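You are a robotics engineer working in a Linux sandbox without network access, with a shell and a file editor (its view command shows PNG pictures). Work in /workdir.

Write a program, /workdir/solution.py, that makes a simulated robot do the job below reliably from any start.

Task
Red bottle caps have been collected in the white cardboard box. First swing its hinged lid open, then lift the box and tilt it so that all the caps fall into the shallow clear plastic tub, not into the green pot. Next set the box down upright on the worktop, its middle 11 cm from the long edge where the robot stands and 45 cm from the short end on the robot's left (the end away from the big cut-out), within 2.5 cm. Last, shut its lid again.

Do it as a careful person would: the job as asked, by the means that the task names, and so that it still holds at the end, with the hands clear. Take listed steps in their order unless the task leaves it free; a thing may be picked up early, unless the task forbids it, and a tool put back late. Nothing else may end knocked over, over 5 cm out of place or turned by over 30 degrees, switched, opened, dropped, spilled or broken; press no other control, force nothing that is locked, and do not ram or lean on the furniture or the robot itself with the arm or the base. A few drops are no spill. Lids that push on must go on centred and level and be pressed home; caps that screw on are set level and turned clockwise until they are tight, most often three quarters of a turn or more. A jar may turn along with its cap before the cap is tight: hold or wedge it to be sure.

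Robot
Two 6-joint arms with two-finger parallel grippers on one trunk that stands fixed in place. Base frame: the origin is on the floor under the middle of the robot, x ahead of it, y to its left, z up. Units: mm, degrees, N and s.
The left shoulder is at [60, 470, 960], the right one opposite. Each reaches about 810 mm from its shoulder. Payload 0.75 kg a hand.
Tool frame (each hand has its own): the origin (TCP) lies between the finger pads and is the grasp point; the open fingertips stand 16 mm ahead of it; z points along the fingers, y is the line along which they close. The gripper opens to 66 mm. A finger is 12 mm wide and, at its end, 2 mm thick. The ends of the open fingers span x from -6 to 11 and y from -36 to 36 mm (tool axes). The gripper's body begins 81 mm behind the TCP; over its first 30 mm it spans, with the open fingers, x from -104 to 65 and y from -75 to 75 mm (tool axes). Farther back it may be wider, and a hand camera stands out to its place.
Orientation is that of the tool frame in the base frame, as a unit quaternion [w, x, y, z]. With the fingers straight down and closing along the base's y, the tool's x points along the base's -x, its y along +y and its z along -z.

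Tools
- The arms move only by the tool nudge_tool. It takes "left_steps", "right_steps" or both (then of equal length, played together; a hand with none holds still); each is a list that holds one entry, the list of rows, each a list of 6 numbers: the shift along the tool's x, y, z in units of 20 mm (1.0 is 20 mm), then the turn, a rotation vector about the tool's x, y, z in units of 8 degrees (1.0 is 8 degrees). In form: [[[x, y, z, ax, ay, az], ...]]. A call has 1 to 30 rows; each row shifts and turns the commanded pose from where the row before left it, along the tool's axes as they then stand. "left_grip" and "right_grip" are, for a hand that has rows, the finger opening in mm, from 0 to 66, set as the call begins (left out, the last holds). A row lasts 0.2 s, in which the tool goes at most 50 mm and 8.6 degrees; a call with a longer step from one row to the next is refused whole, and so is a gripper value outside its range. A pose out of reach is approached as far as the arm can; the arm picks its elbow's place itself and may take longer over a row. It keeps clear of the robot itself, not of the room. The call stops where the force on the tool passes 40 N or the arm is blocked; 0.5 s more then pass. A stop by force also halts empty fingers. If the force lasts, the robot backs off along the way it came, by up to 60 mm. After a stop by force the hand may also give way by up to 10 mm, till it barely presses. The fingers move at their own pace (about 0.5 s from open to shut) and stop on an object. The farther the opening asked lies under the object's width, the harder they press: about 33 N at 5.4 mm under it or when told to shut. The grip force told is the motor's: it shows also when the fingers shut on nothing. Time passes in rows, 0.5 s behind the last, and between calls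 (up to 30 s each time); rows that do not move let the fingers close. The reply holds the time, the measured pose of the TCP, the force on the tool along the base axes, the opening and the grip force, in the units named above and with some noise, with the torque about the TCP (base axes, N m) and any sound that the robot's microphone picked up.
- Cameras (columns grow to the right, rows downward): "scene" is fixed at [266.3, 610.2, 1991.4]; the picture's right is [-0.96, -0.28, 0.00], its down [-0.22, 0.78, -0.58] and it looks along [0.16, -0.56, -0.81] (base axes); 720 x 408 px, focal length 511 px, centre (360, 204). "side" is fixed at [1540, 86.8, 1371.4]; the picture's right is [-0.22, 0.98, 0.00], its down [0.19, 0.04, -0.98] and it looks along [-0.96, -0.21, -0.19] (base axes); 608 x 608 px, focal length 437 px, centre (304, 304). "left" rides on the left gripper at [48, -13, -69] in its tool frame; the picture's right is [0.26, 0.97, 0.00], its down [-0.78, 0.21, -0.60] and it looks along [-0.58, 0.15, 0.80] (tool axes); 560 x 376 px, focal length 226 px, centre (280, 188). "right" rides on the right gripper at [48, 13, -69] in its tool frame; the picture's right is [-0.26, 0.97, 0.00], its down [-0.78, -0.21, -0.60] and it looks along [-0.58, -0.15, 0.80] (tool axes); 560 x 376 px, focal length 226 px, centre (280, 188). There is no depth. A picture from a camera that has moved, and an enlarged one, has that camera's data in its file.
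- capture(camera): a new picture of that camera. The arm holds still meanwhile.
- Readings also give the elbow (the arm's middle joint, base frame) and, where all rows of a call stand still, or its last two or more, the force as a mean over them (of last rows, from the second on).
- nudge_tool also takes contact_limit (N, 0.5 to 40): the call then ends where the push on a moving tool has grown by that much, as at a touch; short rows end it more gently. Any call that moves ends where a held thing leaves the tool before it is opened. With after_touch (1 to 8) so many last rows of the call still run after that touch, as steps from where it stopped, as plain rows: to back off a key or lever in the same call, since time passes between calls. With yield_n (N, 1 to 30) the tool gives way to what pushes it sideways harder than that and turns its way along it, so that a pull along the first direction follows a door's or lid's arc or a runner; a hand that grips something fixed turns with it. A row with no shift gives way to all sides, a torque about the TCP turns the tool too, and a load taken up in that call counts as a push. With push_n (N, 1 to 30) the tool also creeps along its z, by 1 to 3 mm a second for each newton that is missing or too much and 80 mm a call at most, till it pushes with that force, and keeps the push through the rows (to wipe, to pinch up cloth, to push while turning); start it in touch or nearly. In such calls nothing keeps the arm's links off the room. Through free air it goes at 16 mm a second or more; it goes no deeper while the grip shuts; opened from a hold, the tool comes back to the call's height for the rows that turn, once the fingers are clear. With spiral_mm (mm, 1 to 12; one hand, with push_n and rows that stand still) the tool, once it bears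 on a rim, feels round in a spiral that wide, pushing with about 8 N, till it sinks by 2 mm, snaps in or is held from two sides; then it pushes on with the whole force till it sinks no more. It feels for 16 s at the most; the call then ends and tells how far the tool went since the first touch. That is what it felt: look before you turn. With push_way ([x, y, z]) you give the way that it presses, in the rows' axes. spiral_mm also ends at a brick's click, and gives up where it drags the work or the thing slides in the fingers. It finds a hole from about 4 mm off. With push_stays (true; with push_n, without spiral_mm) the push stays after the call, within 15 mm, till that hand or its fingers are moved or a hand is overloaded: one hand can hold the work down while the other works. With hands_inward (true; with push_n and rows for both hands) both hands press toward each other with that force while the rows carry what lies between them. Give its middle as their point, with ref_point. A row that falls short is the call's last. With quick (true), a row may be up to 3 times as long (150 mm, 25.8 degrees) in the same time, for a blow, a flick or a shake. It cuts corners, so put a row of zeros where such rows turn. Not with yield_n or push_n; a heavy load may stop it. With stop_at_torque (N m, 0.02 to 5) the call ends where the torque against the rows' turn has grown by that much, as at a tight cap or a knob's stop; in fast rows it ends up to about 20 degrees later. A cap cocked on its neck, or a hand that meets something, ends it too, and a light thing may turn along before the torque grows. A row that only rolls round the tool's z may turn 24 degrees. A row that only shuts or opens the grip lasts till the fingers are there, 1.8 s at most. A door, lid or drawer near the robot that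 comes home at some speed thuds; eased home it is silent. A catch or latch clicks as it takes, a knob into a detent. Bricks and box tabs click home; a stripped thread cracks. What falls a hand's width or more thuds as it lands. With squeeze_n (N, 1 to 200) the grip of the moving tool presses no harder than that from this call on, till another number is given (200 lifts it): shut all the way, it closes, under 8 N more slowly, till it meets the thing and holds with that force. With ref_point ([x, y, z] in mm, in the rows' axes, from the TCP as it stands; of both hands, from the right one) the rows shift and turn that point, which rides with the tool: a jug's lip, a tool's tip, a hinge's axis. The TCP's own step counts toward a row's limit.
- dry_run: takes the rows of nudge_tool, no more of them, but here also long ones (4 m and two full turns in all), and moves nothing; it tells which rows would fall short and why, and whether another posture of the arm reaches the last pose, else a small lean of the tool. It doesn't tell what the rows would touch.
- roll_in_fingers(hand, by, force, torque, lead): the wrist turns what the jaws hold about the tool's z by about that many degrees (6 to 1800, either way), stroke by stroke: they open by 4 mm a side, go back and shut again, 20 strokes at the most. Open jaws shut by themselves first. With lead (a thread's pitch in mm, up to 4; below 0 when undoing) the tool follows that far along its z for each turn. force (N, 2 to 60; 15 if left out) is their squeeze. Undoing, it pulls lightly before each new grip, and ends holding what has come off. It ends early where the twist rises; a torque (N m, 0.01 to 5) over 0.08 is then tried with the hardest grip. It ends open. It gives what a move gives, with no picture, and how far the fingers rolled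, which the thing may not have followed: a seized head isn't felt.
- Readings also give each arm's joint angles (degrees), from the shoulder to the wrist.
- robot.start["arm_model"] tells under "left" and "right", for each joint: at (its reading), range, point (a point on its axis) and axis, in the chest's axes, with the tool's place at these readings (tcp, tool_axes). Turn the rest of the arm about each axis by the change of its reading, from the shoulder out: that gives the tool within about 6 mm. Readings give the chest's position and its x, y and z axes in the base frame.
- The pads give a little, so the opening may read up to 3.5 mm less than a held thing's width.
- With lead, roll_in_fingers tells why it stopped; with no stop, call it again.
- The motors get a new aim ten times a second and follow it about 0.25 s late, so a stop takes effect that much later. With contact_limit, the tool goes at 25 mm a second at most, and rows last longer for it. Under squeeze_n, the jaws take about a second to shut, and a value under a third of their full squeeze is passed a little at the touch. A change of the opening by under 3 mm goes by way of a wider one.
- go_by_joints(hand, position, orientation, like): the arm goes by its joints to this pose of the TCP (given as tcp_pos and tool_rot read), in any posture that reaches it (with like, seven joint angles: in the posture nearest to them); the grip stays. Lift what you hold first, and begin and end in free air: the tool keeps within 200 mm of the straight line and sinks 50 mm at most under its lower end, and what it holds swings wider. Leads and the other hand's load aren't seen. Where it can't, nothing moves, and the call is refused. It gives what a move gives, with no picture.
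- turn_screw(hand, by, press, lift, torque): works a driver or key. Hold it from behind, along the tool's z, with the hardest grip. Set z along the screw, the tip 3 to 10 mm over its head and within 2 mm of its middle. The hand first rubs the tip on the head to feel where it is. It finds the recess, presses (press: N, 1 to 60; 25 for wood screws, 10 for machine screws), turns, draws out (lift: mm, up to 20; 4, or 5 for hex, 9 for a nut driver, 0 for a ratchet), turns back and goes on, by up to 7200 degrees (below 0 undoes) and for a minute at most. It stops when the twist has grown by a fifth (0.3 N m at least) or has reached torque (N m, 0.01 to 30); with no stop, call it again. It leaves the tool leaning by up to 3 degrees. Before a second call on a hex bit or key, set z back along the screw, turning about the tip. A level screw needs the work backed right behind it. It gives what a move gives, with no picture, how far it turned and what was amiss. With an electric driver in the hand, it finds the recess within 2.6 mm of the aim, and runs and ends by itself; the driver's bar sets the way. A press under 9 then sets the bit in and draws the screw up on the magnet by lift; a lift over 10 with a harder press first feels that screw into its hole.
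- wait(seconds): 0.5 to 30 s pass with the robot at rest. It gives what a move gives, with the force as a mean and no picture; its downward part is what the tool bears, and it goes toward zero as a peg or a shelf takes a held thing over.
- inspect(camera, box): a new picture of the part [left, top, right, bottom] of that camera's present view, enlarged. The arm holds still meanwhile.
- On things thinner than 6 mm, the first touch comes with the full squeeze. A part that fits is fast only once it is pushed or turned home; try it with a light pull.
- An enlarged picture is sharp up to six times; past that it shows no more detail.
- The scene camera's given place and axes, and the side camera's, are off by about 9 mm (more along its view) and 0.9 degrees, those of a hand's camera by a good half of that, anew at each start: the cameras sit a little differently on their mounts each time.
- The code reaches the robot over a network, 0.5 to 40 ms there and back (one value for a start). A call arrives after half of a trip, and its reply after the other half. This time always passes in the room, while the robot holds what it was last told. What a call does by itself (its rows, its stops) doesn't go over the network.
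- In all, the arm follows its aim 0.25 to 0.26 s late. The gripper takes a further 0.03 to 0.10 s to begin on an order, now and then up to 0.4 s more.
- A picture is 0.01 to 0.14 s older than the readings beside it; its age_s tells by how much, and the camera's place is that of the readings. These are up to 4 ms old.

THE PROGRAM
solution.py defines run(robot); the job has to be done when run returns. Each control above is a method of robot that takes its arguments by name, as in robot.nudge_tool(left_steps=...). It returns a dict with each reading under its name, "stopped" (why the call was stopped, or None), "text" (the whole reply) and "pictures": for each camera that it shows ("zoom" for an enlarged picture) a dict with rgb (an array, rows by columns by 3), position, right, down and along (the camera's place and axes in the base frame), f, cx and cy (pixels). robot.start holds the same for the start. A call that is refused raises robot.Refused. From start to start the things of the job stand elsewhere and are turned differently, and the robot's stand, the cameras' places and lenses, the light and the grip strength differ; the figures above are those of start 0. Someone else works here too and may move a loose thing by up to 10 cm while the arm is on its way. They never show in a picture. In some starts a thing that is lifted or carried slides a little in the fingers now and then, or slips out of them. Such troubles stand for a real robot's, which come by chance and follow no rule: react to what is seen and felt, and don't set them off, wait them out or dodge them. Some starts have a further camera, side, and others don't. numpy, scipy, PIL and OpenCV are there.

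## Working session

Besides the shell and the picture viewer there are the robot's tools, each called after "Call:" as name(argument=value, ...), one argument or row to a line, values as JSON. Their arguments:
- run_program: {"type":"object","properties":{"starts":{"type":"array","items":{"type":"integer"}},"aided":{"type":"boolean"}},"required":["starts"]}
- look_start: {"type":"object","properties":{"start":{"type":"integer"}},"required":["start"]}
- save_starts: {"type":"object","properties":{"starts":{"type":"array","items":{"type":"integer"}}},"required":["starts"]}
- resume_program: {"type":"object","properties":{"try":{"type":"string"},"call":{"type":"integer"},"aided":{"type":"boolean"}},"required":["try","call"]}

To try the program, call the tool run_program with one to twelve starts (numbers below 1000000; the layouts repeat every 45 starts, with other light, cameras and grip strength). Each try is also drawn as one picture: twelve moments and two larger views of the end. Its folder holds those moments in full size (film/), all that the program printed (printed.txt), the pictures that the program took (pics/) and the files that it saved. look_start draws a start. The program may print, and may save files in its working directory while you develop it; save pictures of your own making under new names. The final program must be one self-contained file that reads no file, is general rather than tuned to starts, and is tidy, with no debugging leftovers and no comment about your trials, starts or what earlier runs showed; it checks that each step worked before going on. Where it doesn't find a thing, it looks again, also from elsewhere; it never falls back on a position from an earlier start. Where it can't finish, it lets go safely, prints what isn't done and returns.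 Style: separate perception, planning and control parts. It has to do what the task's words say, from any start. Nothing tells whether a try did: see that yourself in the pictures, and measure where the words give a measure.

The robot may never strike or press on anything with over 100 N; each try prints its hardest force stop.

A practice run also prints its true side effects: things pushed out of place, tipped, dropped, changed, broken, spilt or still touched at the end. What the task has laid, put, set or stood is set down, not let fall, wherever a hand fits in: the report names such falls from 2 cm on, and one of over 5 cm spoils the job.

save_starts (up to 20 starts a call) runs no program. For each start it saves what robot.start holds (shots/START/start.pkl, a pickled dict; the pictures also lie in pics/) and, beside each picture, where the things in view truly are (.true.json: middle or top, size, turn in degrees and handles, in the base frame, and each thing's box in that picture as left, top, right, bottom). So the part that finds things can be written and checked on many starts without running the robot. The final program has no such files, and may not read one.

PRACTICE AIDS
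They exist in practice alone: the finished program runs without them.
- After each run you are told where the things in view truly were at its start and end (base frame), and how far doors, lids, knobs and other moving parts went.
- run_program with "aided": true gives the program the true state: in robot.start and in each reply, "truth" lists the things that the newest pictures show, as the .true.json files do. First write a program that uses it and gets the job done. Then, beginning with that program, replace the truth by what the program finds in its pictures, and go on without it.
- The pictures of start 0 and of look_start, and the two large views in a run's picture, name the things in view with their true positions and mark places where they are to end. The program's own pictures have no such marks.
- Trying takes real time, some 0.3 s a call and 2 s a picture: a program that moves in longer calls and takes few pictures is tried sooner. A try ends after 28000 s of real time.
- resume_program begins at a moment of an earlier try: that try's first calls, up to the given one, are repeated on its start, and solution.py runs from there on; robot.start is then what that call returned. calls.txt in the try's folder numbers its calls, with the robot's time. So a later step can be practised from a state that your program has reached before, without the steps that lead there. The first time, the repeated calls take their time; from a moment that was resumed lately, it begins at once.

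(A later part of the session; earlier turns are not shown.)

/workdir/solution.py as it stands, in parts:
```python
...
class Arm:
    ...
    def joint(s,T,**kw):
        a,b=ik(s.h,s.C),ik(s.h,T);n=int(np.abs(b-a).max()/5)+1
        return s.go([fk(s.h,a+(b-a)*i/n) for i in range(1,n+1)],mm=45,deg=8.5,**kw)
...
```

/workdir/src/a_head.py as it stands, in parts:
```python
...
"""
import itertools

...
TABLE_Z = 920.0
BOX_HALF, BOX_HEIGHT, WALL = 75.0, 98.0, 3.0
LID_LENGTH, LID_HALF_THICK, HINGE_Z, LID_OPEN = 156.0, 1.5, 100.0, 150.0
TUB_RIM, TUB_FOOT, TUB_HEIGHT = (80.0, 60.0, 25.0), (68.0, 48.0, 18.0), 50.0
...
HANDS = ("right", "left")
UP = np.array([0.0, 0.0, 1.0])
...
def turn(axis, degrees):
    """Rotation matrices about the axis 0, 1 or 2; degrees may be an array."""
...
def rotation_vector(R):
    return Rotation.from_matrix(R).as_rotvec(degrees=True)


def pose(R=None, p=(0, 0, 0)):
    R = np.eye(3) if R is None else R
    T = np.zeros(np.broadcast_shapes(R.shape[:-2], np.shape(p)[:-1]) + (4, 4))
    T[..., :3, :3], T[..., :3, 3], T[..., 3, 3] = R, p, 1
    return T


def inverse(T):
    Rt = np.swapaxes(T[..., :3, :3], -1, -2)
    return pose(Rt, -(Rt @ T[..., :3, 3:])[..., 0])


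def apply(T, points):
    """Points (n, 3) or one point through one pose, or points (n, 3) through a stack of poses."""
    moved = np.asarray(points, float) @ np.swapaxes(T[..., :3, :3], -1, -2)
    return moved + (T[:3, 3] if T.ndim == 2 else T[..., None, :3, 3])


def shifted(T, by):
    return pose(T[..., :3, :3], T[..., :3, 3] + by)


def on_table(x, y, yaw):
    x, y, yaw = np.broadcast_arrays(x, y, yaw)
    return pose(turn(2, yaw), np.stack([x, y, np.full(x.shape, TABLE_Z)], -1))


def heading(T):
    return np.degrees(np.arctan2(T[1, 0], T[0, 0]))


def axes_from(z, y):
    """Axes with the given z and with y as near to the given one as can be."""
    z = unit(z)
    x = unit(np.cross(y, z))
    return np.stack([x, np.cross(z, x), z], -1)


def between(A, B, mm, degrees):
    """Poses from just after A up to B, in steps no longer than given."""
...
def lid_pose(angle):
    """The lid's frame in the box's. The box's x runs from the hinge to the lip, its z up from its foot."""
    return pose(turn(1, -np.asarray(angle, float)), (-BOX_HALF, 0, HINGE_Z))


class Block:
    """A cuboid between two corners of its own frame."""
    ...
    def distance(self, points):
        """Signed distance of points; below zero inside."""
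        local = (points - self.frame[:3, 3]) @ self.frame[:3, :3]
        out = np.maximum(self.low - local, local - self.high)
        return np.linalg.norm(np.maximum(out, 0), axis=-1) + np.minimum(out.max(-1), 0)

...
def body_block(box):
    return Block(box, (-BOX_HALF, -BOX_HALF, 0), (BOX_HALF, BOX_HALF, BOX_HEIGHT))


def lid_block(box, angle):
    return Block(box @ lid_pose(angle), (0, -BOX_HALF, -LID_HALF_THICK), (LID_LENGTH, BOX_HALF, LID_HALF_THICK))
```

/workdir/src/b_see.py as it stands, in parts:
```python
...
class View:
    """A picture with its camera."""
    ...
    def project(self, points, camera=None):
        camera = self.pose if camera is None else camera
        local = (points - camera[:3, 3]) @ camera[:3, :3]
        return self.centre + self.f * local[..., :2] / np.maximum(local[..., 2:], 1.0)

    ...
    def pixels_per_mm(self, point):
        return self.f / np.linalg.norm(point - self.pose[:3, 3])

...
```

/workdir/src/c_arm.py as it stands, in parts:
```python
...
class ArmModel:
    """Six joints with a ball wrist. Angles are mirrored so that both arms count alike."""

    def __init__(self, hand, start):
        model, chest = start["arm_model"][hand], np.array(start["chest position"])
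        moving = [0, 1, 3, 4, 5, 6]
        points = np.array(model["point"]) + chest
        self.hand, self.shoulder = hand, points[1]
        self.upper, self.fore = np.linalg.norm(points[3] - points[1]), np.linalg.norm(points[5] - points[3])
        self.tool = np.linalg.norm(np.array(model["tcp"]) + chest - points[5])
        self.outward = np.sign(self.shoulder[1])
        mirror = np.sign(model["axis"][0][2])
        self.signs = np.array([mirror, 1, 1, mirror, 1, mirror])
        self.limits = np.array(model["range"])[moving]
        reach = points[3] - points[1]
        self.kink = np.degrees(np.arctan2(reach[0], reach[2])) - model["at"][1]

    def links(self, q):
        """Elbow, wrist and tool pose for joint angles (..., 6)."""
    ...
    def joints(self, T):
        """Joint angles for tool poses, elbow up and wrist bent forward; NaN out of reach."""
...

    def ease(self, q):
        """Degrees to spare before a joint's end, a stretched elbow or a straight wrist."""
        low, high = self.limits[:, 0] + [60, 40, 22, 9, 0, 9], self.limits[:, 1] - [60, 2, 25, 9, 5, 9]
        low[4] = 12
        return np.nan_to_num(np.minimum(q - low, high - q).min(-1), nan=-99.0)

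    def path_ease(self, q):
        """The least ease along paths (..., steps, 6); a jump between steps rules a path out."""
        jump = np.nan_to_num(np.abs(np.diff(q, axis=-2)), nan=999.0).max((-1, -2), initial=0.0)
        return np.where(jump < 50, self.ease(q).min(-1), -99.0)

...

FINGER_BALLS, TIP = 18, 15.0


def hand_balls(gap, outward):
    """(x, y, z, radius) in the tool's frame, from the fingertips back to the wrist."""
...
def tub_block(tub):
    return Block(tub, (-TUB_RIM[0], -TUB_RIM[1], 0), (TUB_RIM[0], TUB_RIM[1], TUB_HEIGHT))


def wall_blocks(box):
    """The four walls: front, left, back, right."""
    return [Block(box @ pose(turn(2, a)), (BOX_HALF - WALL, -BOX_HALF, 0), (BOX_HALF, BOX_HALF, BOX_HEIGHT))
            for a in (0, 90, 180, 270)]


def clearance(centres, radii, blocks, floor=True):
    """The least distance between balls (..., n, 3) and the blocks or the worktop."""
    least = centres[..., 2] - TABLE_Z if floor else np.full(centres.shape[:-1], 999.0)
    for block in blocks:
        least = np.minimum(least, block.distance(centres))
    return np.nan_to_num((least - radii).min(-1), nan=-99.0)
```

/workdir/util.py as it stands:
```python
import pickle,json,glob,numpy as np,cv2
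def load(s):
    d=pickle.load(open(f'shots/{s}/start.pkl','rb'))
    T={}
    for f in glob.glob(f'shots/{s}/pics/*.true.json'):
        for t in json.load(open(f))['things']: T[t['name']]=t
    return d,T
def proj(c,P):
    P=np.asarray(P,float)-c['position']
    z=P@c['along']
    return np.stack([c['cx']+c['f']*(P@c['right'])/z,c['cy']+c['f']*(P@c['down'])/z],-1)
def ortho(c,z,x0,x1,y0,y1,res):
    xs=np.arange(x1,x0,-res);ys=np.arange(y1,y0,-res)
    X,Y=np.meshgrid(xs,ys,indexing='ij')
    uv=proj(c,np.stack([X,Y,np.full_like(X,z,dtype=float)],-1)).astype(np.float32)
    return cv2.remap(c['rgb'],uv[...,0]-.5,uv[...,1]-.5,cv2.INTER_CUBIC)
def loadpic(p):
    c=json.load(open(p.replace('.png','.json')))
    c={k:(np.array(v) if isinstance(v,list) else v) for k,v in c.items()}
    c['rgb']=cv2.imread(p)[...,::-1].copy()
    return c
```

```bash
cd /workdir && python3 - <<'EOF'
s=open('src/c_arm.py').read()
old=s[s.index("    def ease(self, q):"):s.index("    def path_ease")]
new='''    def ease(self, q):
        """Degrees to spare before a joint's end, a stretched elbow or a straight wrist."""
        low, high = self.limits[:, 0] + [60, 40, 24, 5, 0, 5], self.limits[:, 1] - [60, 2, 25, 5, 3, 5]
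        low[4] = 10
        spare = np.minimum(q - np.maximum(low, low + self.offsets), np.minimum(high, high + self.offsets) - q)
        return np.nan_to_num(spare.min(-1), nan=-99.0)

'''
s=s.replace(old,new)
s=s.replace("""        self.kink = np.degrees(np.arctan2(reach[0], reach[2])) - model["at"][1]
""","""        self.kink = np.degrees(np.arctan2(reach[0], reach[2])) - model["at"][1]
        self.offsets = np.zeros(6)
""")
s=s.replace('''"""Six joints with a ball wrist. Angles are mirrored so that both arms count alike."""''','''"""Six joints with a ball wrist. The true angles are those that the motors read plus fixed offsets."""''')
open('src/c_arm.py','w').write(s)
EOF
cat > src/f_control.py <<'EOF'


# ---------------------------------------------------------------- control

class Arm:
    """Drives one arm along paths of true joint angles, allowing for the lag that friction gives each joint."""

    def __init__(self, robot, hand):
        self.robot, self.hand, self.model = robot, hand, ArmModel(hand, robot.start)
        self.take(robot.start)
        self.command, self.aim, self.home = self.read_pose, self.read_angles, self.read_angles
        self.lag = np.array([[0.3, 1.9, 0.5, 0.2, 0.4, 0.2], [0.1, 0.3, -0.3, -0.3, 0.0, -0.2]])
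        self.rising = np.full(6, 0.5)

    def take(self, reply):
        w, x, y, z = reply[self.hand + "_tool_rot"]
        self.read_pose = pose(Rotation.from_quat([x, y, z, w]).as_matrix(), reply[self.hand + "_tcp_pos"])
        coarse = np.delete(reply[self.hand + "_joint angles"], 2) * self.model.signs
        self.read_angles = coarse + np.clip(np.nan_to_num(self.model.joints(self.read_pose) - coarse), -0.07, 0.07)
        self.gap, self.reply = reply[self.hand + "_finger_gap"], reply

    @property
    def planned(self):
        return self.aim + self.model.offsets

    @property
    def angles(self):
        return self.read_angles + self.model.offsets

    @property
    def tcp(self):
        return self.model.tcp(self.angles)

    def waypoints(self, path, mm, degrees):
        """The path from the present aim on, resampled so that no step is longer than given."""
        path = np.concatenate([self.aim[None], np.reshape(path, (-1, 6)) - self.model.offsets])
        fine = np.concatenate([np.linspace(a, b, 4, endpoint=False) for a, b in zip(path, path[1:])] + [path[-1:]])
        T = self.model.tcp(fine)
        step = inverse(T[:-1]) @ T[1:]
        cost = np.max([np.linalg.norm(step[:, :3, 3], axis=1) / mm,
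                       np.linalg.norm(rotation_vector(step[:, :3, :3]), axis=1) / degrees,
                       np.abs(np.diff(fine, axis=0)).max(1) / (1.5 * degrees)], axis=0)
        run = np.concatenate([[0], np.cumsum(cost + 1e-6)])
        marks = np.linspace(0, run[-1], int(np.ceil(run[-1])) + 1)[1:]
        return np.stack([np.interp(marks, run, column) for column in fine.T], -1)

    def follow(self, path, mm=26.0, degrees=7.0, grip=None, free=True, **options):
        """Go along the path. Gives why the arm stopped, or None; in free air the lag is learnt anew."""
        rows = []
        for q in self.waypoints(path, mm, degrees):
            self.rising = np.clip(self.rising + (q - self.aim) / 0.3, 0, 1)
            goal = self.model.tcp(q - self.lag[0] - self.rising * (self.lag[1] - self.lag[0]))
            for T in between(self.command, goal, 48, 8.4):
                step = inverse(self.command) @ T
                rows.append(np.concatenate([step[:3, 3] / 20, rotation_vector(step[:3, :3]) / 8]).tolist())
                self.command = T
            self.aim = q
        if grip is not None:
            options[self.hand + "_grip"] = grip
        for part in np.array_split(rows, (len(rows) + 29) // 30):
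            self.take(self.robot.nudge_tool(**{self.hand + "_steps": [part.tolist()]}, **options))
            if self.reply["stopped"]:
                self.command, self.aim = self.read_pose, self.read_angles
                return self.reply["stopped"]
        if free:
            miss = np.clip(self.read_angles - self.aim, -1, 1)
            self.lag += 0.8 * miss * np.stack([1 - self.rising, self.rising])
        return None

    def settle(self, within=2.0):
        """Close the gap that is left between the hand and its aim."""
        goal = self.planned
        for _ in range(3):
            if np.linalg.norm((self.tcp - self.model.tcp(goal))[:3, 3]) < within:
                return
            self.aim = self.read_angles
            self.follow(goal)

    def set_gap(self, gap, **options):
        still = [[[0.0] * 6] * 3]
        self.take(self.robot.nudge_tool(**{self.hand + "_steps": still, self.hand + "_grip": gap}, **options))
EOF
cat > lab2.py <<'EOF'


# ---- experiment helpers
import sys
np.set_printoptions(suppress=True,linewidth=200,precision=1)
def truth(r):
    t=r['truth'];t=t['things'] if isinstance(t,dict) else t
    return {x['name']:x for x in t}
def zoomat(robot,cam,P,mm,base):
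    v=View(base[cam]);u,w=v.project(np.array(P,float));k=mm*v.pixels_per_mm(np.array(P,float))
    return robot.inspect(camera=cam,box=[int(max(0,u-k)),int(max(0,w-k)),int(min(v.size[0],u+k)),int(min(v.size[1],w+k))])
def tell(a,tag):
    r=a.reply;h=a.hand
    print(tag,'t',r['time'],'p',a.tcp[:3,3].round(),'err',(a.tcp-a.model.tcp(a.planned))[:3,3],'dq',a.angles-a.planned,'F',r[h+'_force'],'gap',a.gap,r[h+'_finger_force'],r['stopped'] or '',r.get('sound','') or '')
def st(r):
    t=truth(r);b=t.get('white hinge box',{});print('    box',b.get('centre'),b.get('yaw'),b.get('tilt'),'lid',t.get('white hinge box lid',{}).get('now'),[(k[-2:],v['centre']) for k,v in t.items() if 'cap' in k]);return t
EOF
cat > e4.py <<'EOF'
def run(robot):
    sys.stdout=open('log.txt','w',1)
    base={c:robot.capture(camera=c)['pictures'][c] for c in('scene','side')}
    robot.start=dict(robot.wait(seconds=0.5),**{k:robot.start[k] for k in('arm_model',) if k in robot.start})
    print(robot.start.keys())
    A=Arm(robot,'right');m=A.model;m.offsets=np.array([3.2,.3,-.1,-7.2,-1.7,5.5])*m.signs
    box=on_table(497,-99,-180);tub=on_table(391,143,173)
    wall,along,lean,flip,psi,beta=1,22,20,-1,-50,190
    z=np.array([0,np.sin(np.radians(lean)),-np.cos(np.radians(lean))])
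    g=pose(turn(2,90*wall))@pose(axes_from(z,(flip,0,0)),(BOX_HALF-1,along,BOX_HEIGHT-20))
    G=box@g
    A.follow(m.joints(shifted(G,UP*75)),grip=40);tell(A,'above');A.settle();tell(A,'settled')
    A.follow(m.joints(shifted(G,UP*np.array([[50.],[25],[0]]))),mm=15);tell(A,'down');A.settle();tell(A,'settled')
    robot.capture(camera='right')
    A.set_gap(0);tell(A,'shut');st(zoomat(robot,'side',[500,-100,1020],170,base))
    A.follow(m.joints(shifted(G,UP*np.array([[25.],[50],[80]]))),mm=15);tell(A,'lift');st(zoomat(robot,'side',[500,-100,1080],170,base))
    robot.capture(camera='right')
    def P(t):
        t=np.array(t,float);R=turn(2,beta)@turn(1,t)@turn(2,-psi)
        lip=np.array([BOX_HALF,np.sign(psi)*BOX_HALF,BOX_HEIGHT])
        return pose(R,tub[:3,3]-(R@lip)-15*turn(2,beta)[:,0]+UP*(TUB_HEIGHT+np.interp(t,(0,45,78,92),(140,110,45,20)))[:,None])
    for ts in([30],[45,60],[78,92],[100,106],[112],[118],[124],[130],[136]):
        q=m.joints(P(ts)@g);print(q[-1],m.ease(q))
        A.follow(q,mm=20,degrees=5);tell(A,str(ts));st(zoomat(robot,'side',[450,100,1080],220,base));st(robot.capture(camera='right'))
    A.follow(m.joints(P([120,106,92,78,60,45,30])@g),mm=20,degrees=5)
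    A.follow(m.joints(shifted(G,UP*80)));tell(A,'back');st(zoomat(robot,'side',[500,-100,1080],170,base))
    A.follow(m.joints(shifted(G,UP*np.array([[50.],[25],[0]]))),mm=15);tell(A,'set');st(zoomat(robot,'side',[500,-100,1020],170,base))
    A.set_gap(40);A.follow(m.joints(shifted(G,UP*np.array([[25.],[50],[80]]))),mm=15);tell(A,'up');st(zoomat(robot,'side',[500,-100,1020],170,base))
    st(zoomat(robot,'scene',[450,20,950],250,base))
EOF
cat src/a_head.py src/b_see.py src/c_arm.py src/f_control.py lab2.py e4.py > solution.py; tail -4 runs/012_start1/calls.txt | cut -c1-150; python3 -c "
import pickle;d=pickle.load(open('shots/1/start.pkl','rb'));print(d['arm_model']['right']['axis'],d['arm_model']['left']['axis'])"
```

```text
19 29.1 s nudge_tool
20 29.1 s capture
21 35.6 s nudge_tool
22 35.6 s inspect
[[0.0, 0.0, 1.0], [0.0025, 1.0, 0.0], [0.0, 0.0, 0.0], [0.0025, 1.0, 0.0], [0.9482, -0.0023, 0.3176], [0.0018, 1.0, 0.0021], [-0.0074, 0.0021, -1.0]] [[0.0, 0.0, -1.0], [0.0011, 1.0, 0.0], [0.0, 0.0, 0.0], [0.0011, 1.0, 0.0], [-0.9484, 0.001, -0.3171], [0.0004, 1.0, 0.0021], [0.0071, -0.0021, 1.0]]
```

Call:
resume_program(
  try="012_start1",
  call=22,
  aided=true,
)

```text
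start 1: the program crashed; ended at 48 s after 14 calls; force stops 0; side effects: hinge box is still touched; picture: runs/013_start1/film.png
truly, at the start (base frame, mm): white hinge box lid middle [473.0, -100.0, 1020.0], turned to -0.0 degrees (shut 0.0, open 150.0); white hinge box middle [476.0, -100.0, 969.0], turned -90.0 degrees; plastic drip tub middle [391.0, 143.0, 945.0], turned 173.0 degrees; near worktop back strip top [393.0, -305.0, 920.0], turned 90.0 degrees; empty parts tub middle [556.0, -420.0, 955.0], turned 90.0 degrees
truly, at the end (base frame, mm): white hinge box lid middle [640.0, -100.0, 1143.0], turned to 150.0 degrees (shut 0.0, open 150.0); white hinge box middle [497.0, -100.0, 1053.0], turned -90.0 degrees; plastic drip tub middle [391.0, 143.0, 945.0], turned 173.0 degrees; brush wash bottle cap middle [497.0, -129.0, 1016.0], turned 90.0 degrees; brush wash bottle cap middle [497.0, -70.0, 1016.0], turned 90.0 degrees; near worktop back strip top [393.0, -305.0, 920.0], turned 90.0 degrees; empty parts tub middle [556.0, -420.0, 955.0], turned 90.0 degrees; masking tape roll middle [647.0, 117.0, 957.0], turned 175.0 degrees; masking tape roll middle [650.0, 120.0, 934.0], turned 121.0 degrees; pull-out oak board middle [750.0, 104.0, 837.0], slid to 0.0 (shut 0.0, open 300.0)
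truly, parts that move: white hinge box lid turns from 0 (shut) to 150 (open) degrees: -0 at the start, -0 to 150 on the way, 150 at the end; pull-out oak board slides from 0 (shut) to 300 (open) mm: 0 at the start, 0 to 0 on the way, 0 at the end
  r = _umath_linalg.det(a, signature=signature)
Traceback (most recent call last):
  File "solution.py", line 619, in run
    A.follow(q,mm=20,degrees=5);tell(A,str(ts));st(zoomat(robot,'side',[450,100,1080],220,base));st(robot.capture(camera='right'))
    ~~~~~~~~^^^^^^^^^^^^^^^^^^^
  File "solution.py", line 548, in follow
    for q in self.waypoints(path, mm, degrees):
             ~~~~~~~~~~~~~~^^^^^^^^^^^^^^^^^^^
  File "solution.py", line 539, in waypoints
    np.linalg.norm(rotation_vector(step[:, :3, :3]), axis=1) / degrees,
                   ~~~~~~~~~~~~~~~^^^^^^^^^^^^^^^^^
  File "solution.py", line 49, in rotation_vector
    return Rotation.from_matrix(R).as_rotvec(degrees=True)
           ~~~~~~~~~~~~~~~~~~~~^^^
  File "scipy/spatial/transform/_rotation.pyx", line 1159, in scipy.spatial.transform._rotation.Rotation.from_matrix
numpy.linalg.LinAlgError: SVD did not converge
```

```bash
cd /workdir && cat runs/013_start1/log.txt | cut -c1-200; ls runs/013_start1/pics | grep png; cat sheet.py; python3 sheet.py 13 2:6 2 560
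```

```text
dict_keys(['stopped', 'text', 'time', 'left_tcp_pos', 'left_tool_rot', 'left_force', 'left_mean force', 'left_wrist_torque', 'left_finger_gap', 'left_finger_force', 'left_joint angles', 'left_elbow', 
above t 40.5 p [ 519. -176. 1085.] err [ 0.3 -3.2 11.7] dq [ 0.1 -0.8 -0.6 -1.1  0.3 -0.1] F [-16.9, -13.1, -9.7] gap 40.0 0.0  
settled t 42.1 p [ 519. -172. 1071.] err [-0.2  1.  -1.6] dq [ 0.2  0.4 -0.5 -0.2  0.4  0.1] F [-8.8, -4.6, -2.5] gap 40.0 0.0  
down t 43.8 p [ 519. -175.  998.] err [-0.4 -2.1 -0.4] dq [ 0.  -0.1  0.3 -0.5  0.1 -0. ] F [19.8, 12.8, 3.6] gap 40.0 0.1  
settled t 44.5 p [ 519. -174.  997.] err [-0.  -1.4 -0.7] dq [-0.  -0.3  0.7 -0.3 -0.5  0.4] F [-4.9, -3.0, -5.0] gap 40.0 0.1  
shut t 45.9 p [ 520. -174. 1000.] err [ 0.8 -0.7  1.7] dq [-0.  -0.3  0.3 -0.3 -0.4  0.4] F [-7.5, -3.8, -0.4] gap 2.0 33.1  
    box [498.0, -102.0, 969.0] -90.0 0 lid 150.0 [('ap', [498.0, -72.0, 932.0])]
lift t 47.7 p [ 520. -173. 1082.] err [0.8 0.4 4.3] dq [-0.1 -0.2 -0.4  0.2 -0.1  0. ] F [-19.4, -13.3, -12.0] gap 2.0 32.8  
    box [497.0, -100.0, 1053.0] -90.0 0 lid 150.0 [('ap', [497.0, -70.0, 1016.0])]
[54.6  nan  nan  nan  nan  nan] [-99.]
028_zoom.png
029_scene.png
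030_side.png
038_right.png
040_zoom.png
043_zoom.png
044_right.png
import sys,glob,cv2,numpy as np
def sheet(fs,out='v/a.png',cols=4,w=470):
    ims=[]
    for f in fs:
        im=cv2.imread(f);k=w/max(im.shape[:2]);im=cv2.resize(im,None,fx=k,fy=k,interpolation=cv2.INTER_AREA if k<1 else cv2.INTER_CUBIC)
        cv2.putText(im,f.split('/')[-1][:-4],(4,16),0,.55,(0,255,255),2);ims.append(im)
    rows=[]
    for i in range(0,len(ims),cols):
        r=ims[i:i+cols];H=max(x.shape[0] for x in r);R=np.zeros((H,w*cols,3),np.uint8)
        for j,x in enumerate(r): R[:x.shape[0],j*w:j*w+x.shape[1]]=x[:,:w]
        rows.append(R)
    cv2.imwrite(out,np.vstack(rows))
if __name__=='__main__':
    d=glob.glob(f'runs/{sys.argv[1]}*')[0]
    fs=sorted(f for f in glob.glob(d+'/pics/*.png') if not f.split('/')[-1].startswith('000'))
    print([f.split('/')[-1] for f in fs])
    a=sys.argv[2:]
    if a: fs=eval('fs['+a[0]+']') if ':' in a[0] else [fs[int(i)] for i in a[0].split(',')]
    sheet(fs,cols=int(a[1]) if len(a)>1 else 4,w=int(a[2]) if len(a)>2 else 400)Traceback (most recent call last):
  File "/workdir/sheet.py", line 14, in <module>
    d=glob.glob(f'runs/{sys.argv[1]}*')[0]
      ~~~~~~~~~~~~~~~~~~~~~~~~~~~~~~~~~^^^
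IndexError: list index out of range
```

View /workdir/v/a.png

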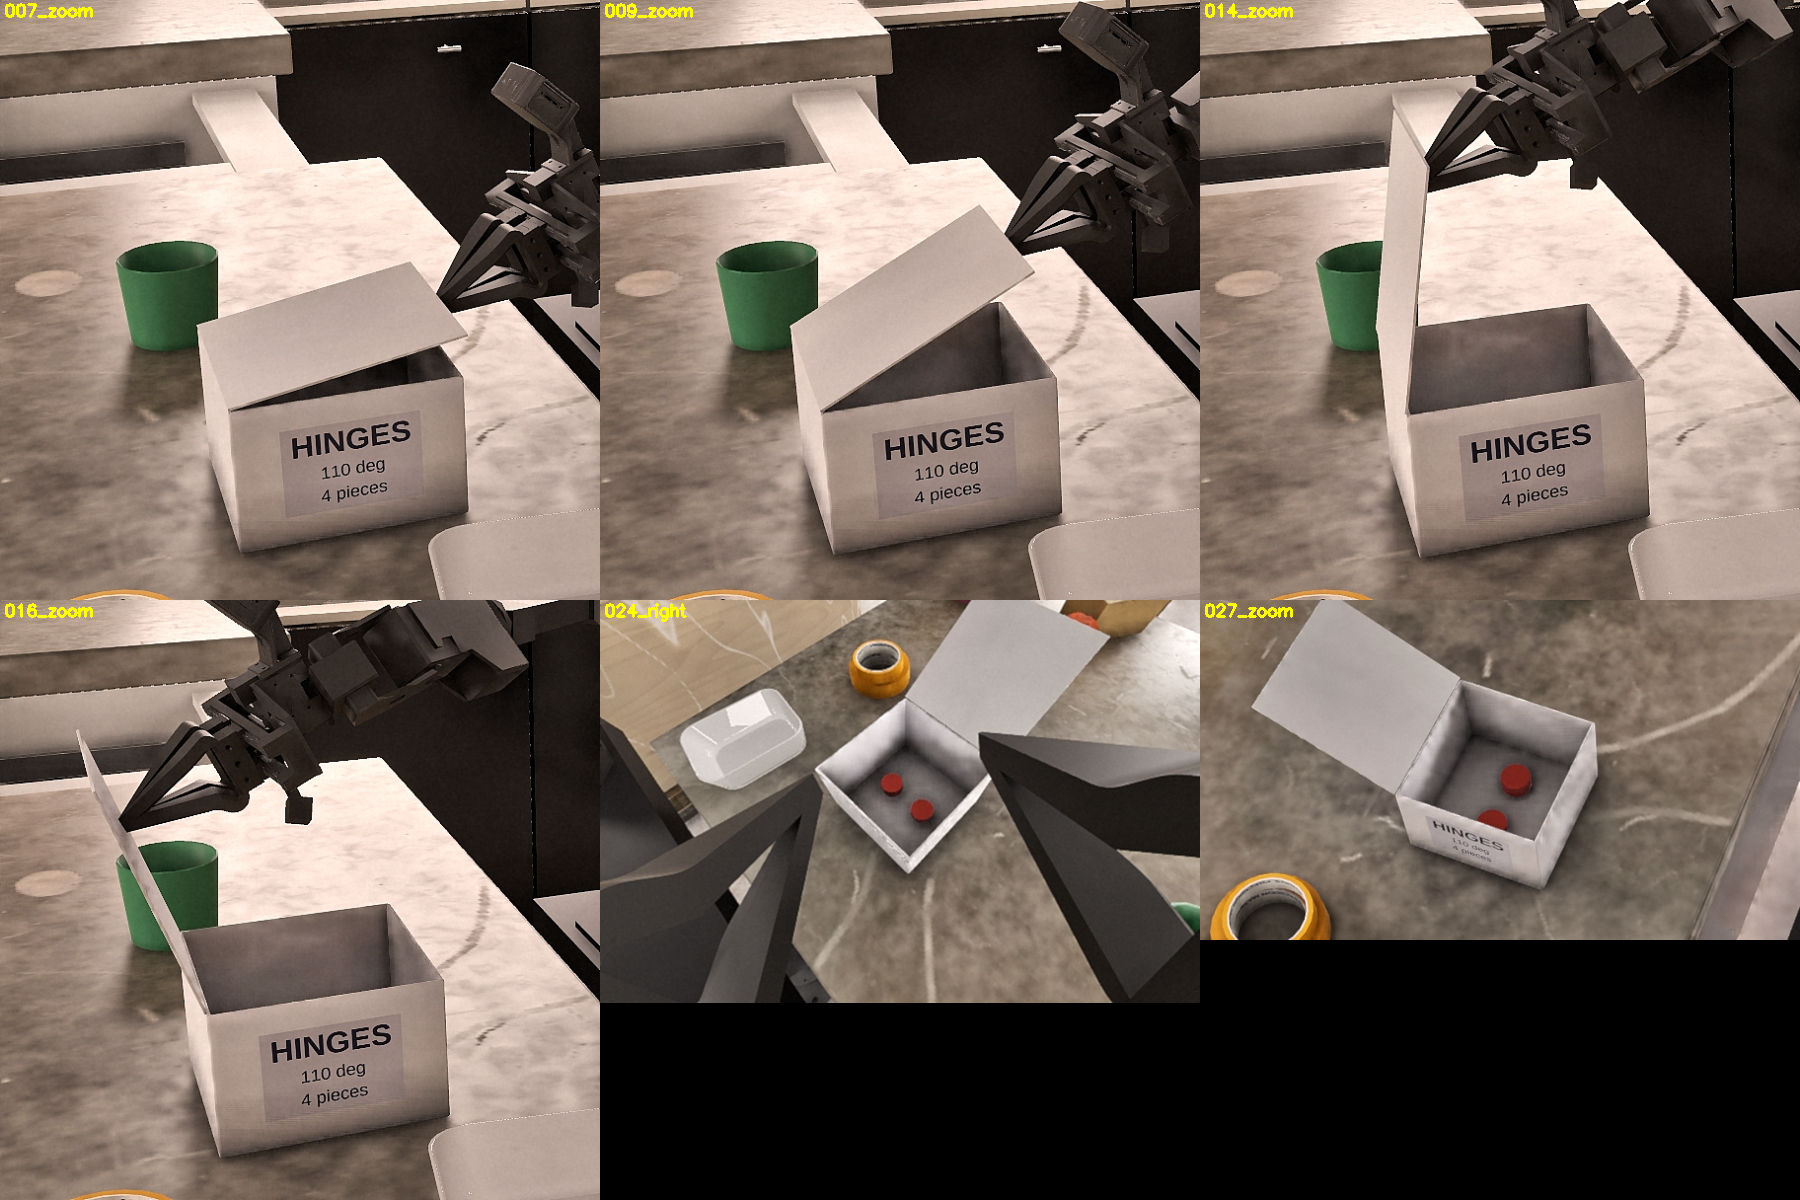

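```bash
cd /workdir && python3 - <<'EOF'
s=open('e4.py').read()
s=s.replace("for ts in([30],[45,60],[78,92],[100,106],[112],[118],[124],[130],[136]):","q1=A.planned;q2=m.joints(P(78)@g);mid=m.joints(shifted(m.tcp((q1+q2)/2),UP*40));print(mid);A.follow(mid,mm=20,degrees=5);st(zoomat(robot,'side',[450,100,1080],220,base))\n    for ts in([78],[92],[100,106],[112],[118],[124],[130],[136]):")
s=s.replace("np.interp(t,(0,45,78,92),(140,110,45,20)))[:,None]","np.interp(t,(78,92),(45,25)))[...,None]")
s=s.replace("P([120,106,92,78,60,45,30])@g),mm=20,degrees=5)","P([120,106,92,78])@g),mm=20,degrees=5);A.follow(mid)")
s=s.replace("    print(robot.start.keys())\n","")
open('e4.py','w').write(s)
EOF
cat src/a_head.py src/b_see.py src/c_arm.py src/f_control.py lab2.py e4.py > solution.py
```

```text
(no output)
```

Call:
resume_program(
  try="012_start1",
  call=22,
  aided=true,
)

```text
start 1: the program crashed; ended at 48 s after 14 calls; force stops 0; side effects: hinge box is still touched; picture: runs/014_start1/film.png
truly, at the start (base frame, mm): white hinge box lid middle [473.0, -100.0, 1020.0], turned to -0.0 degrees (shut 0.0, open 150.0); white hinge box middle [476.0, -100.0, 969.0], turned -90.0 degrees; plastic drip tub middle [391.0, 143.0, 945.0], turned 173.0 degrees; near worktop back strip top [393.0, -305.0, 920.0], turned 90.0 degrees; empty parts tub middle [556.0, -420.0, 955.0], turned 90.0 degrees
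truly, at the end (base frame, mm): white hinge box lid middle [640.0, -102.0, 1145.0], turned to 150.0 degrees (shut 0.0, open 150.0); white hinge box middle [498.0, -102.0, 1055.0], turned -90.0 degrees; plastic drip tub middle [391.0, 143.0, 945.0], turned 173.0 degrees; brush wash bottle cap middle [498.0, -131.0, 1018.0], turned 90.0 degrees; brush wash bottle cap middle [498.0, -72.0, 1017.0], turned 90.0 degrees; near worktop back strip top [393.0, -305.0, 920.0], turned 90.0 degrees; empty parts tub middle [556.0, -420.0, 955.0], turned 90.0 degrees; masking tape roll middle [647.0, 117.0, 957.0], turned 175.0 degrees; masking tape roll middle [650.0, 120.0, 934.0], turned 121.0 degrees; pull-out oak board middle [750.0, 104.0, 837.0], slid to 0.0 (shut 0.0, open 300.0)
truly, parts that move: white hinge box lid turns from 0 (shut) to 150 (open) degrees: -0 at the start, -0 to 150 on the way, 150 at the end; pull-out oak board slides from 0 (shut) to 300 (open) mm: 0 at the start, 0 to 0 on the way, 0 at the end
  r = _umath_linalg.det(a, signature=signature)
Traceback (most recent call last):
  File "solution.py", line 616, in run
    q1=A.planned;q2=m.joints(P(78)@g);mid=m.joints(shifted(m.tcp((q1+q2)/2),UP*40));print(mid);A.follow(mid,mm=20,degrees=5);st(zoomat(robot,'side',[450,100,1080],220,base))
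                                                                                               ~~~~~~~~^^^^^^^^^^^^^^^^^^^^^
  File "solution.py", line 548, in follow
    for q in self.waypoints(path, mm, degrees):
             ~~~~~~~~~~~~~~^^^^^^^^^^^^^^^^^^^
  File "solution.py", line 539, in waypoints
    np.linalg.norm(rotation_vector(step[:, :3, :3]), axis=1) / degrees,
                   ~~~~~~~~~~~~~~~^^^^^^^^^^^^^^^^^
  File "solution.py", line 49, in rotation_vector
    return Rotation.from_matrix(R).as_rotvec(degrees=True)
           ~~~~~~~~~~~~~~~~~~~~^^^
  File "scipy/spatial/transform/_rotation.pyx", line 1159, in scipy.spatial.transform._rotation.Rotation.from_matrix
numpy.linalg.LinAlgError: SVD did not converge
```

```bash
cd /workdir && cat runs/014_start1/log.txt | cut -c1-200 | tail -42; python3 sheet.py 014 6:18 4 430
```

```text
above t 40.5 p [ 520. -176. 1084.] err [ 1.  -3.3 10.9] dq [ 0.  -0.5 -0.9 -1.   0.5 -0.2] F [-16.8, -13.1, -9.8] gap 40.0 0.0  
settled t 42.0 p [ 519. -172. 1074.] err [0.1 1.3 1.1] dq [ 0.2  0.2 -0.5 -0.2  0.2  0.1] F [-6.6, -3.2, -0.5] gap 40.0 0.0  
down t 43.7 p [ 519. -175.  997.] err [-0.4 -1.9 -1.2] dq [ 0.1 -0.1  0.4 -0.6  0.  -0.1] F [19.7, 12.8, 3.7] gap 40.0 0.1  
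settled t 44.5 p [ 519. -173.  996.] err [-0.1 -0.1 -1.8] dq [-0.  -0.2  0.6  0.  -0.7  0.2] F [7.8, 5.8, -1.3] gap 40.0 0.1  
shut t 45.8 p [ 519. -173.  997.] err [ 0.5 -0.1 -1.3] dq [-0.1 -0.1  0.5  0.1 -0.7  0.2] F [2.8, 3.4, 0.3] gap 2.0 33.1  
    box [497.0, -101.0, 969.0] -90.0 0 lid 150.0 [('ap', [498.0, -71.0, 932.0])]
lift t 47.6 p [ 519. -174. 1082.] err [ 0.3 -1.5  4.4] dq [-0.1 -0.2 -0.4 -0.2  0.2  0.3] F [-20.5, -13.8, -12.3] gap 2.0 32.9  
    box [498.0, -102.0, 1055.0] -90.0 1 lid 150.0 [('ap', [498.0, -72.0, 1017.0])]
[nan nan nan nan nan nan]
['029_zoom.png', '030_scene.png', '031_side.png', '039_right.png', '041_zoom.png', '044_zoom.png', '045_right.png']
```

View /workdir/v/a.png

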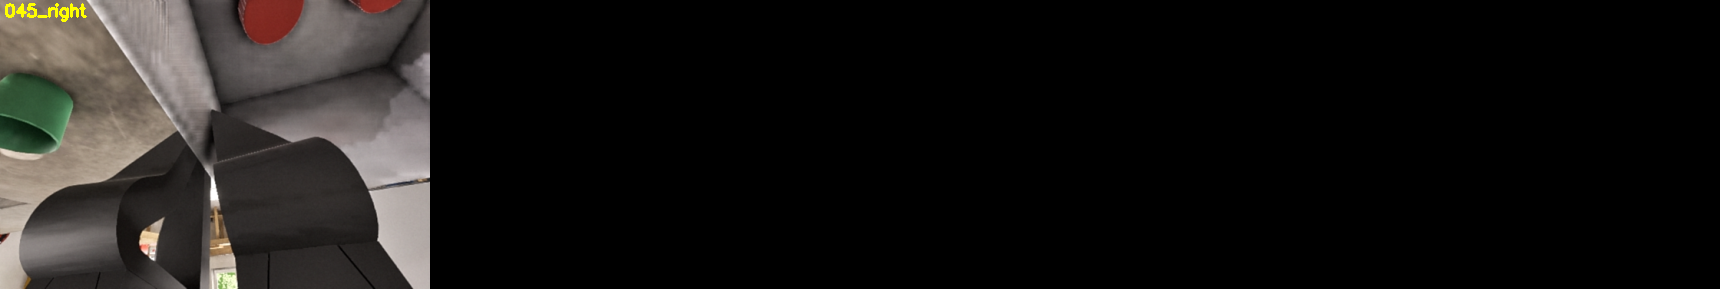

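```bash
cd /workdir
python3 - <<'EOF'
s=open('src/c_arm.py').read()
s=s.replace('''

FINGER_BALLS, TIP = 18, 15.0
''','''
    def blocks(self, q):
        """Cuboids round the arm, for the other arm to keep off."""
        elbow, wrist, T = self.links(q)
        limbs = [Block(pose(axes_from(b - a, (0, 1, 0)), a), (-45, -45, -45), (45, 45, np.linalg.norm(b - a)))
                 for a, b in ((self.shoulder, elbow), (elbow, wrist))]
        return limbs + [Block(T, (-125, -78, -240), (68, 78, -65)), Block(T, (-28, -62, -65), (32, 62, 18))]


FINGER_BALLS, TIP = 18, 15.0
MAST = Block(np.eye(4), (-150, -110, 0), (110, 110, 1700))
''')
s=s.replace('''    least = centres[..., 2] - TABLE_Z if floor else np.full(centres.shape[:-1], 999.0)
    for block in blocks:
        least = np.minimum(least, block.distance(centres))
    return np.nan_to_num((least - radii).min(-1), nan=-99.0)
''','''    least = centres[..., 2] - TABLE_Z if floor else np.full(centres.shape[:-1], 999.0)
    for block in blocks:
        least = np.minimum(least, block.distance(centres))
    return np.nan_to_num((least - radii).min(-1), nan=-99.0)


def strain(margin, scale):
    """The cost of a margin: 1 where it is used up, falling as it grows, and endless where it is overdrawn."""
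    return np.where(margin >= 0, np.exp(-np.maximum(margin, 0) / scale), np.inf)


def route(model, start, end, room_along, wanted=25.0):
    """A path between two postures: straight in the joints, or bowed upward as far as the things on the way ask."""
    part = np.linspace(0, 1, int(np.clip(np.abs(end - start).max() / 5, 6, 24)))[:, None]
    line, rise = start + part * (end - start), np.sin(np.pi * part).clip(0) ** 0.6
    ends = room_along(line[[0, -1]])
    need = np.minimum(wanted, np.minimum(ends[0] - 3 + 60 * part[:, 0], ends[1] - 3 + 60 * (1 - part[:, 0])))
    for shoulder, elbow in ((0, 0), (-4, 0), (-8, 0), (-13, 2), (-10, -10), (-20, 5), (-30, 10), (-20, -20), (-45, 15)):
        path = line + rise * (0, shoulder, elbow, 0, 0, 0)
        if model.ease(path).min() >= min(0, model.ease(line).min()) and (room_along(path) >= need).all():
            return path
    return None
''')
open('src/c_arm.py','w').write(s)
EOF
cat > src/d_plan.py <<'EOF'


# ---------------------------------------------------------------- planning: grip, pour and set down

GRIP_GAP, CARRY_HEIGHT = 40.0, 45.0
TILTS = np.array([76.0, 90, 102, 114, 125, 135])
YAWS = np.arange(-180.0, 180.0, 15.0)

Grip = collections.namedtuple("Grip", "hold approach cost")
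Carry = collections.namedtuple("Carry", "cost model grip pour end")


@functools.cache
def grip_choices(outward, lid):
    """Pinches of the front wall or a side wall: the tool in the box's frame, its way down there, and a cost."""
    box, grips = wall_blocks(np.eye(4)) + [lid_block(np.eye(4), lid)], []
    balls = hand_balls(GRIP_GAP, outward)
    for wall, along, lean, flip in itertools.product((0, 90, 270), range(-45, 46, 15), range(-60, 61, 10), (1, -1)):
        z = turn(0, lean) @ -UP
        for depth in (22, 14):
            hold = pose(turn(2, wall)) @ pose(axes_from(z, (flip, 0, 0)), (BOX_HALF - 1, along, BOX_HEIGHT - depth))
            way = UP - 0.6 * hold[:3, 2]
            approach = shifted(hold, np.array([depth + 45, depth + 20, depth / 2, 0])[:, None] * way / way[2])
            room = clearance(apply(approach, balls[:, :3]), balls[:, 3], box, floor=False).min()
            if room > 6:
                grips.append(Grip(hold, approach, float(strain(room - 6, 4)) + 0.06 * (22 - depth)))
                break
    return grips


def arm_cost(model, tools, gap, blocks):
    """The cost of paths of tool poses (paths, steps, 4, 4), from the joints' ease and the room left."""
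    q = model.joints(tools)
    cost = strain(model.path_ease(q), 6)
    able = np.isfinite(cost)
    cost[able] += strain(clearance(*model.balls(q[able], gap), blocks).min(-1) - 10, 10)
    return cost


@functools.cache
def load_points(lids):
    """Points all over the box, with its lid at each of these angles."""
    grid = np.linspace(-1, 1, 4)
    body = np.array([p for p in itertools.product(grid, grid, (-1, 0, 1)) if np.abs(p).max() == 1])
    lid = np.array(list(itertools.product((LID_LENGTH / 2, LID_LENGTH), grid * BOX_HALF, (0,))))
    return np.concatenate([(body + UP) * (BOX_HALF, BOX_HALF, BOX_HEIGHT / 2)] + [apply(lid_pose(a), lid) for a in lids])


def load_room(model, hold, q, blocks, lids=(LID_OPEN, 115, 80)):
    """The room that the held box and the arm have, from the things around and from each other."""
    boxes = model.tcp(q) @ inverse(hold)
    centres, radii = model.balls(q, WALL)
    limbs = (centres[..., -12:, :] - boxes[..., None, :3, 3]) @ boxes[..., :3, :3]
    own = [body_block(np.eye(4))] + [lid_block(np.eye(4), a) for a in lids]
    return np.min([clearance(centres, radii, blocks), clearance(apply(boxes, load_points(lids)), 0.0, blocks),
                   clearance(limbs, radii[-12:], own, floor=False)], axis=0)


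def pour_poses(tub, downhill, bearing, tilts=TILTS):
    """Box poses that tip a front corner over the tub. downhill is in the box's frame, bearing in the robot's."""
    downhill, bearing = np.asarray(downhill)[..., None], np.asarray(bearing)[..., None]
    R = turn(2, bearing) @ turn(1, tilts) @ turn(2, -downhill)
    lip = R[..., 0] * BOX_HALF + R[..., 1] * (np.sign(downhill) * BOX_HALF)[..., None] + R[..., 2] * BOX_HEIGHT
    height = TUB_HEIGHT + np.interp(tilts, (76, 90, 102), (45, 24, 18))
    return pose(R, tub[:3, 3] - 16 * turn(2, bearing)[..., 0] + height[:, None] * UP - lip)


def carry_route(model, hold, start, end, blocks, tilt=80.0):
    def room(q):
        upright = (model.tcp(q) @ inverse(hold))[:, 2, 2] > np.cos(np.radians(tilt))
        return np.where(upright, load_room(model, hold, q, blocks), -99.0)
    return route(model, start, end, room)


def pour_choices(model, grip, lifted, tub, blocks, count=3):
    """(cost, (downhill, bearing)) of the best few pours with this grip that can be reached from the lifted posture."""
    downhill, bearing = (a.ravel() for a in np.meshgrid([-68.0, -55, -42, -30, 30, 42, 55, 68], np.arange(0.0, 360.0, 10.0)))
    q = model.joints(pour_poses(tub, downhill, bearing) @ grip.hold)
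    cost = strain(model.path_ease(q), 6) + 0.004 * np.abs(q[:, 0] - lifted).sum(-1)
    corner = np.stack([np.full(len(q), BOX_HALF), np.sign(downhill) * BOX_HALF], -1)
    cost += strain(np.linalg.norm(corner - grip.hold[:2, 3], axis=1) - 68, 15) + 0.01 * np.abs(np.abs(downhill) - 52)
    able = np.argsort(cost)[:min(12, np.isfinite(cost).sum())]
    if len(able):
        cost[able] += strain(clearance(*model.balls(q[able], WALL), blocks).min(-1) - 14, 12)
        cost[able] += strain(load_room(model, grip.hold, q[able], blocks).min(-1) - 12, 2)
    return [(cost[i], (downhill[i], bearing[i])) for i in able[np.argsort(cost[able])][:count] if np.isfinite(cost[i])]


def stand_cost(model, grip, boxes, blocks):
    """The cost of taking or leaving the box with this grip at each of these poses."""
    cost = arm_cost(model, boxes[:, None] @ grip.approach, GRIP_GAP, blocks)
    return cost + strain(model.ease(model.joints(shifted(boxes @ grip.hold, CARRY_HEIGHT * UP))), 3)
EOF
sed -i 's/^import itertools/import collections\nimport functools\nimport itertools/' src/a_head.py
cat > ws.py <<'EOF'
import time,sys,glob
from util import load
for f in sorted(glob.glob('/workdir/src/[a-g]_*.py')): exec(compile(open(f).read(),f,'exec'))
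np.set_printoptions(suppress=True,linewidth=200,precision=1)
STRIP={18:(493,-205),20:(493,-205)}
def scene(s):
    d,T=load(s);B,U=T['white hinge box'],T['plastic drip tub']
    box=on_table(*B['centre'][:2],B['yaw']-90);tub=on_table(*U['centre'][:2],U['yaw'])
    w=np.array(T['near worktop back strip']['top'][:2] if 'near worktop back strip' in T else STRIP[s%45])
    pot=T['empty parts tub']['centre'][:2] if 'empty parts tub' in T else(600,-250)
    things=[tub_block(tub),Block(on_table(*pot,0),(-42,-42,0),(42,42,72)),Block(on_table(*(w+(255,425)),0),(-52,-52,0),(52,52,52)),MAST]
    M={h:ArmModel(h,d) for h in HANDS};home=np.array([0,-19.3,90.8,0,108.9,0])
    return d,box,tub,w+(-37,150),M,{h:things+M[o].blocks(home) for h,o in zip(HANDS,HANDS[::-1])}
EOF
cat > t9.py <<'EOF'
from ws import *
for s in range(45):
    d,box,tub,goal,M,BL=scene(s);out=[];t0=time.time()
    for h in HANDS:
        m=M[h];G=grip_choices(m.outward,150);n=npour=nboth=0;best=bestp=(np.inf,)
        for g in G:
            c=g.cost+stand_cost(m,g,box[None],BL[h])[0]
            if not np.isfinite(c): continue
            n+=1;q=m.joints(shifted(box@g.hold,UP*CARRY_HEIGHT))
            P=pour_choices(m,g,q,tub,BL[h])
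            P=[p for p in P if carry_route(m,g.hold,q,m.joints(pour_poses(tub,*p[1])[0]@g.hold),BL[h]) is not None]
            if not P: continue
            npour+=1;bestp=min(bestp,(round(c+P[0][0],1),round(c,1)))
            e=stand_cost(m,g,on_table(*goal,YAWS),BL[h])
            if np.isfinite(e.min()): nboth+=1;best=min(best,(round(c+P[0][0]+e.min(),1),int(np.isfinite(e).sum())))
        out.append(f'{h[0]} grips {n:3} pour {npour:3} all {nboth:3} {[float(x) for x in bestp]} {[float(x) for x in best]}'.ljust(58))
    print(f'{s:2} {heading(box):5.0f}',*out,round(time.time()-t0))
EOF
python3 t9.py
```

```text
 0    91 r grips   0 pour   0 all   0 [inf] [inf]                   l grips  22 pour   1 all   1 [3.1, 1.0] [3.2, 6.0]         1
 1  -180 r grips 140 pour   1 all   1 [3.1, 1.0] [3.1, 14.0]        l grips   9 pour   0 all   0 [inf] [inf]                   1
 2  -180 r grips 219 pour   1 all   1 [3.9, 1.0] [3.9, 14.0]        l grips   8 pour   0 all   0 [inf] [inf]                   1
 3  -180 r grips 108 pour   1 all   1 [3.5, 1.0] [3.5, 13.0]        l grips  71 pour   0 all   0 [inf] [inf]                   1
 4  -180 r grips 120 pour   0 all   0 [inf] [inf]                   l grips  18 pour   0 all   0 [inf] [inf]                   0
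 5  -180 r grips 128 pour   0 all   0 [inf] [inf]                   l grips   0 pour   0 all   0 [inf] [inf]                   1
 6  -180 r grips  96 pour   0 all   0 [inf] [inf]                   l grips  85 pour   0 all   0 [inf] [inf]                   1
 7  -180 r grips 139 pour   2 all   2 [2.9, 0.7] [2.9, 14.0]        l grips  47 pour   0 all   0 [inf] [inf]                   1
 8   -90 r grips  16 pour   0 all   0 [inf] [inf]                   l grips   0 pour   0 all   0 [inf] [inf]                   0
 9  -180 r grips 128 pour   0 all   0 [inf] [inf]                   l grips   0 pour   0 all   0 [inf] [inf]                   1
10    90 r grips  18 pour   0 all   0 [inf] [inf]                   l grips   0 pour   0 all   0 [inf] [inf]                   0
11  -180 r grips 129 pour   3 all   3 [2.6, 0.7] [2.6, 13.0]        l grips  18 pour   0 all   0 [inf] [inf]                   1
12     0 r grips  31 pour   0 all   0 [inf] [inf]                   l grips   0 pour   0 all   0 [inf] [inf]                   0
13    90 r grips   1 pour   0 all   0 [inf] [inf]                   l grips   2 pour   0 all   0 [inf] [inf]                   0
14   -91 r grips  88 pour   3 all   3 [2.1, 0.7] [2.1, 12.0]        l grips   0 pour   0 all   0 [inf] [inf]                   0
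15  -180 r grips 109 pour   1 all   1 [3.1, 1.0] [3.1, 12.0]        l grips  20 pour   0 all   0 [inf] [inf]                   1
16  -180 r grips  63 pour   0 all   0 [inf] [inf]                   l grips 133 pour   1 all   1 [4.1, 0.4] [4.1, 11.0]        1
17  -180 r grips 146 pour   2 all   2 [2.3, 0.7] [2.3, 16.0]        l grips   0 pour   0 all   0 [inf] [inf]                   1
18    -1 r grips  85 pour   0 all   0 [inf] [inf]                   l grips   0 pour   0 all   0 [inf] [inf]                   0
19  -180 r grips 140 pour   1 all   1 [3.7, 1.0] [3.8, 12.0]        l grips   8 pour   0 all   0 [inf] [inf]                   1
20  -180 r grips 142 pour   0 all   0 [inf] [inf]                   l grips   0 pour   0 all   0 [inf] [inf]                   0
21  -179 r grips  10 pour   0 all   0 [inf] [inf]                   l grips 126 pour   2 all   2 [2.3, 0.8] [2.3, 6.0]         1
22  -180 r grips  31 pour   0 all   0 [inf] [inf]                   l grips 103 pour   2 all   2 [2.4, 0.7] [2.5, 10.0]        1
23  -180 r grips 164 pour   0 all   0 [inf] [inf]                   l grips  38 pour   0 all   0 [inf] [inf]                   1
24   179 r grips 141 pour   0 all   0 [inf] [inf]                   l grips  74 pour   0 all   0 [inf] [inf]                   1
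25  -180 r grips 140 pour   3 all   3 [2.6, 0.1] [2.6, 16.0]        l grips   0 pour   0 all   0 [inf] [inf]                   1
26  -180 r grips  70 pour   0 all   0 [inf] [inf]                   l grips 117 pour   2 all   1 [2.3, 0.8] [2.3, 2.0]         1
27  -180 r grips  41 pour   0 all   0 [inf] [inf]                   l grips  91 pour   0 all   0 [inf] [inf]                   1
28    90 r grips  38 pour   0 all   0 [inf] [inf]                   l grips   0 pour   0 all   0 [inf] [inf]                   0
29  -180 r grips 140 pour   1 all   1 [3.2, 1.0] [3.2, 16.0]        l grips   0 pour   0 all   0 [inf] [inf]                   1
30  -180 r grips   0 pour   0 all   0 [inf] [inf]                   l grips 137 pour   1 all   1 [2.6, 0.8] [2.6, 6.0]         1
31  -180 r grips 189 pour   1 all   1 [3.3, 1.0] [3.3, 15.0]        l grips  22 pour   0 all   0 [inf] [inf]                   1
32     0 r grips  14 pour   0 all   0 [inf] [inf]                   l grips 113 pour   3 all   3 [2.6, 1.2] [2.6, 9.0]         1
33  -180 r grips 147 pour   0 all   0 [inf] [inf]                   l grips   9 pour   0 all   0 [inf] [inf]                   1
34    90 r grips  47 pour   0 all   0 [inf] [inf]                   l grips   7 pour   0 all   0 [inf] [inf]                   0
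35   179 r grips 246 pour   1 all   1 [4.1, 1.0] [4.1, 14.0]        l grips   4 pour   0 all   0 [inf] [inf]                   1
36  -180 r grips 140 pour   0 all   0 [inf] [inf]                   l grips  12 pour   0 all   0 [inf] [inf]                   0
37  -180 r grips 233 pour   3 all   3 [2.6, 0.7] [2.6, 14.0]        l grips   3 pour   0 all   0 [inf] [inf]                   1
38  -180 r grips  83 pour   0 all   0 [inf] [inf]                   l grips   6 pour   0 all   0 [inf] [inf]                   0
39   179 r grips 198 pour   0 all   0 [inf] [inf]                   l grips   7 pour   0 all   0 [inf] [inf]                   0
40  -180 r grips  94 pour   2 all   2 [2.9, 0.7] [2.9, 13.0]        l grips  34 pour   0 all   0 [inf] [inf]                   1
41  -180 r grips  93 pour   1 all   1 [3.6, 1.0] [3.6, 12.0]        l grips  39 pour   1 all   0 [3.0, 1.0] [inf]              1
42     0 r grips   9 pour   0 all   0 [inf] [inf]                   l grips   0 pour   0 all   0 [inf] [inf]                   0
43     0 r grips   0 pour   0 all   0 [inf] [inf]                   l grips  19 pour   1 all   1 [2.4, 0.9] [2.4, 6.0]         0
44  -180 r grips 184 pour   0 all   0 [inf] [inf]                   l grips   0 pour   0 all   0 [inf] [inf]                   2
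```

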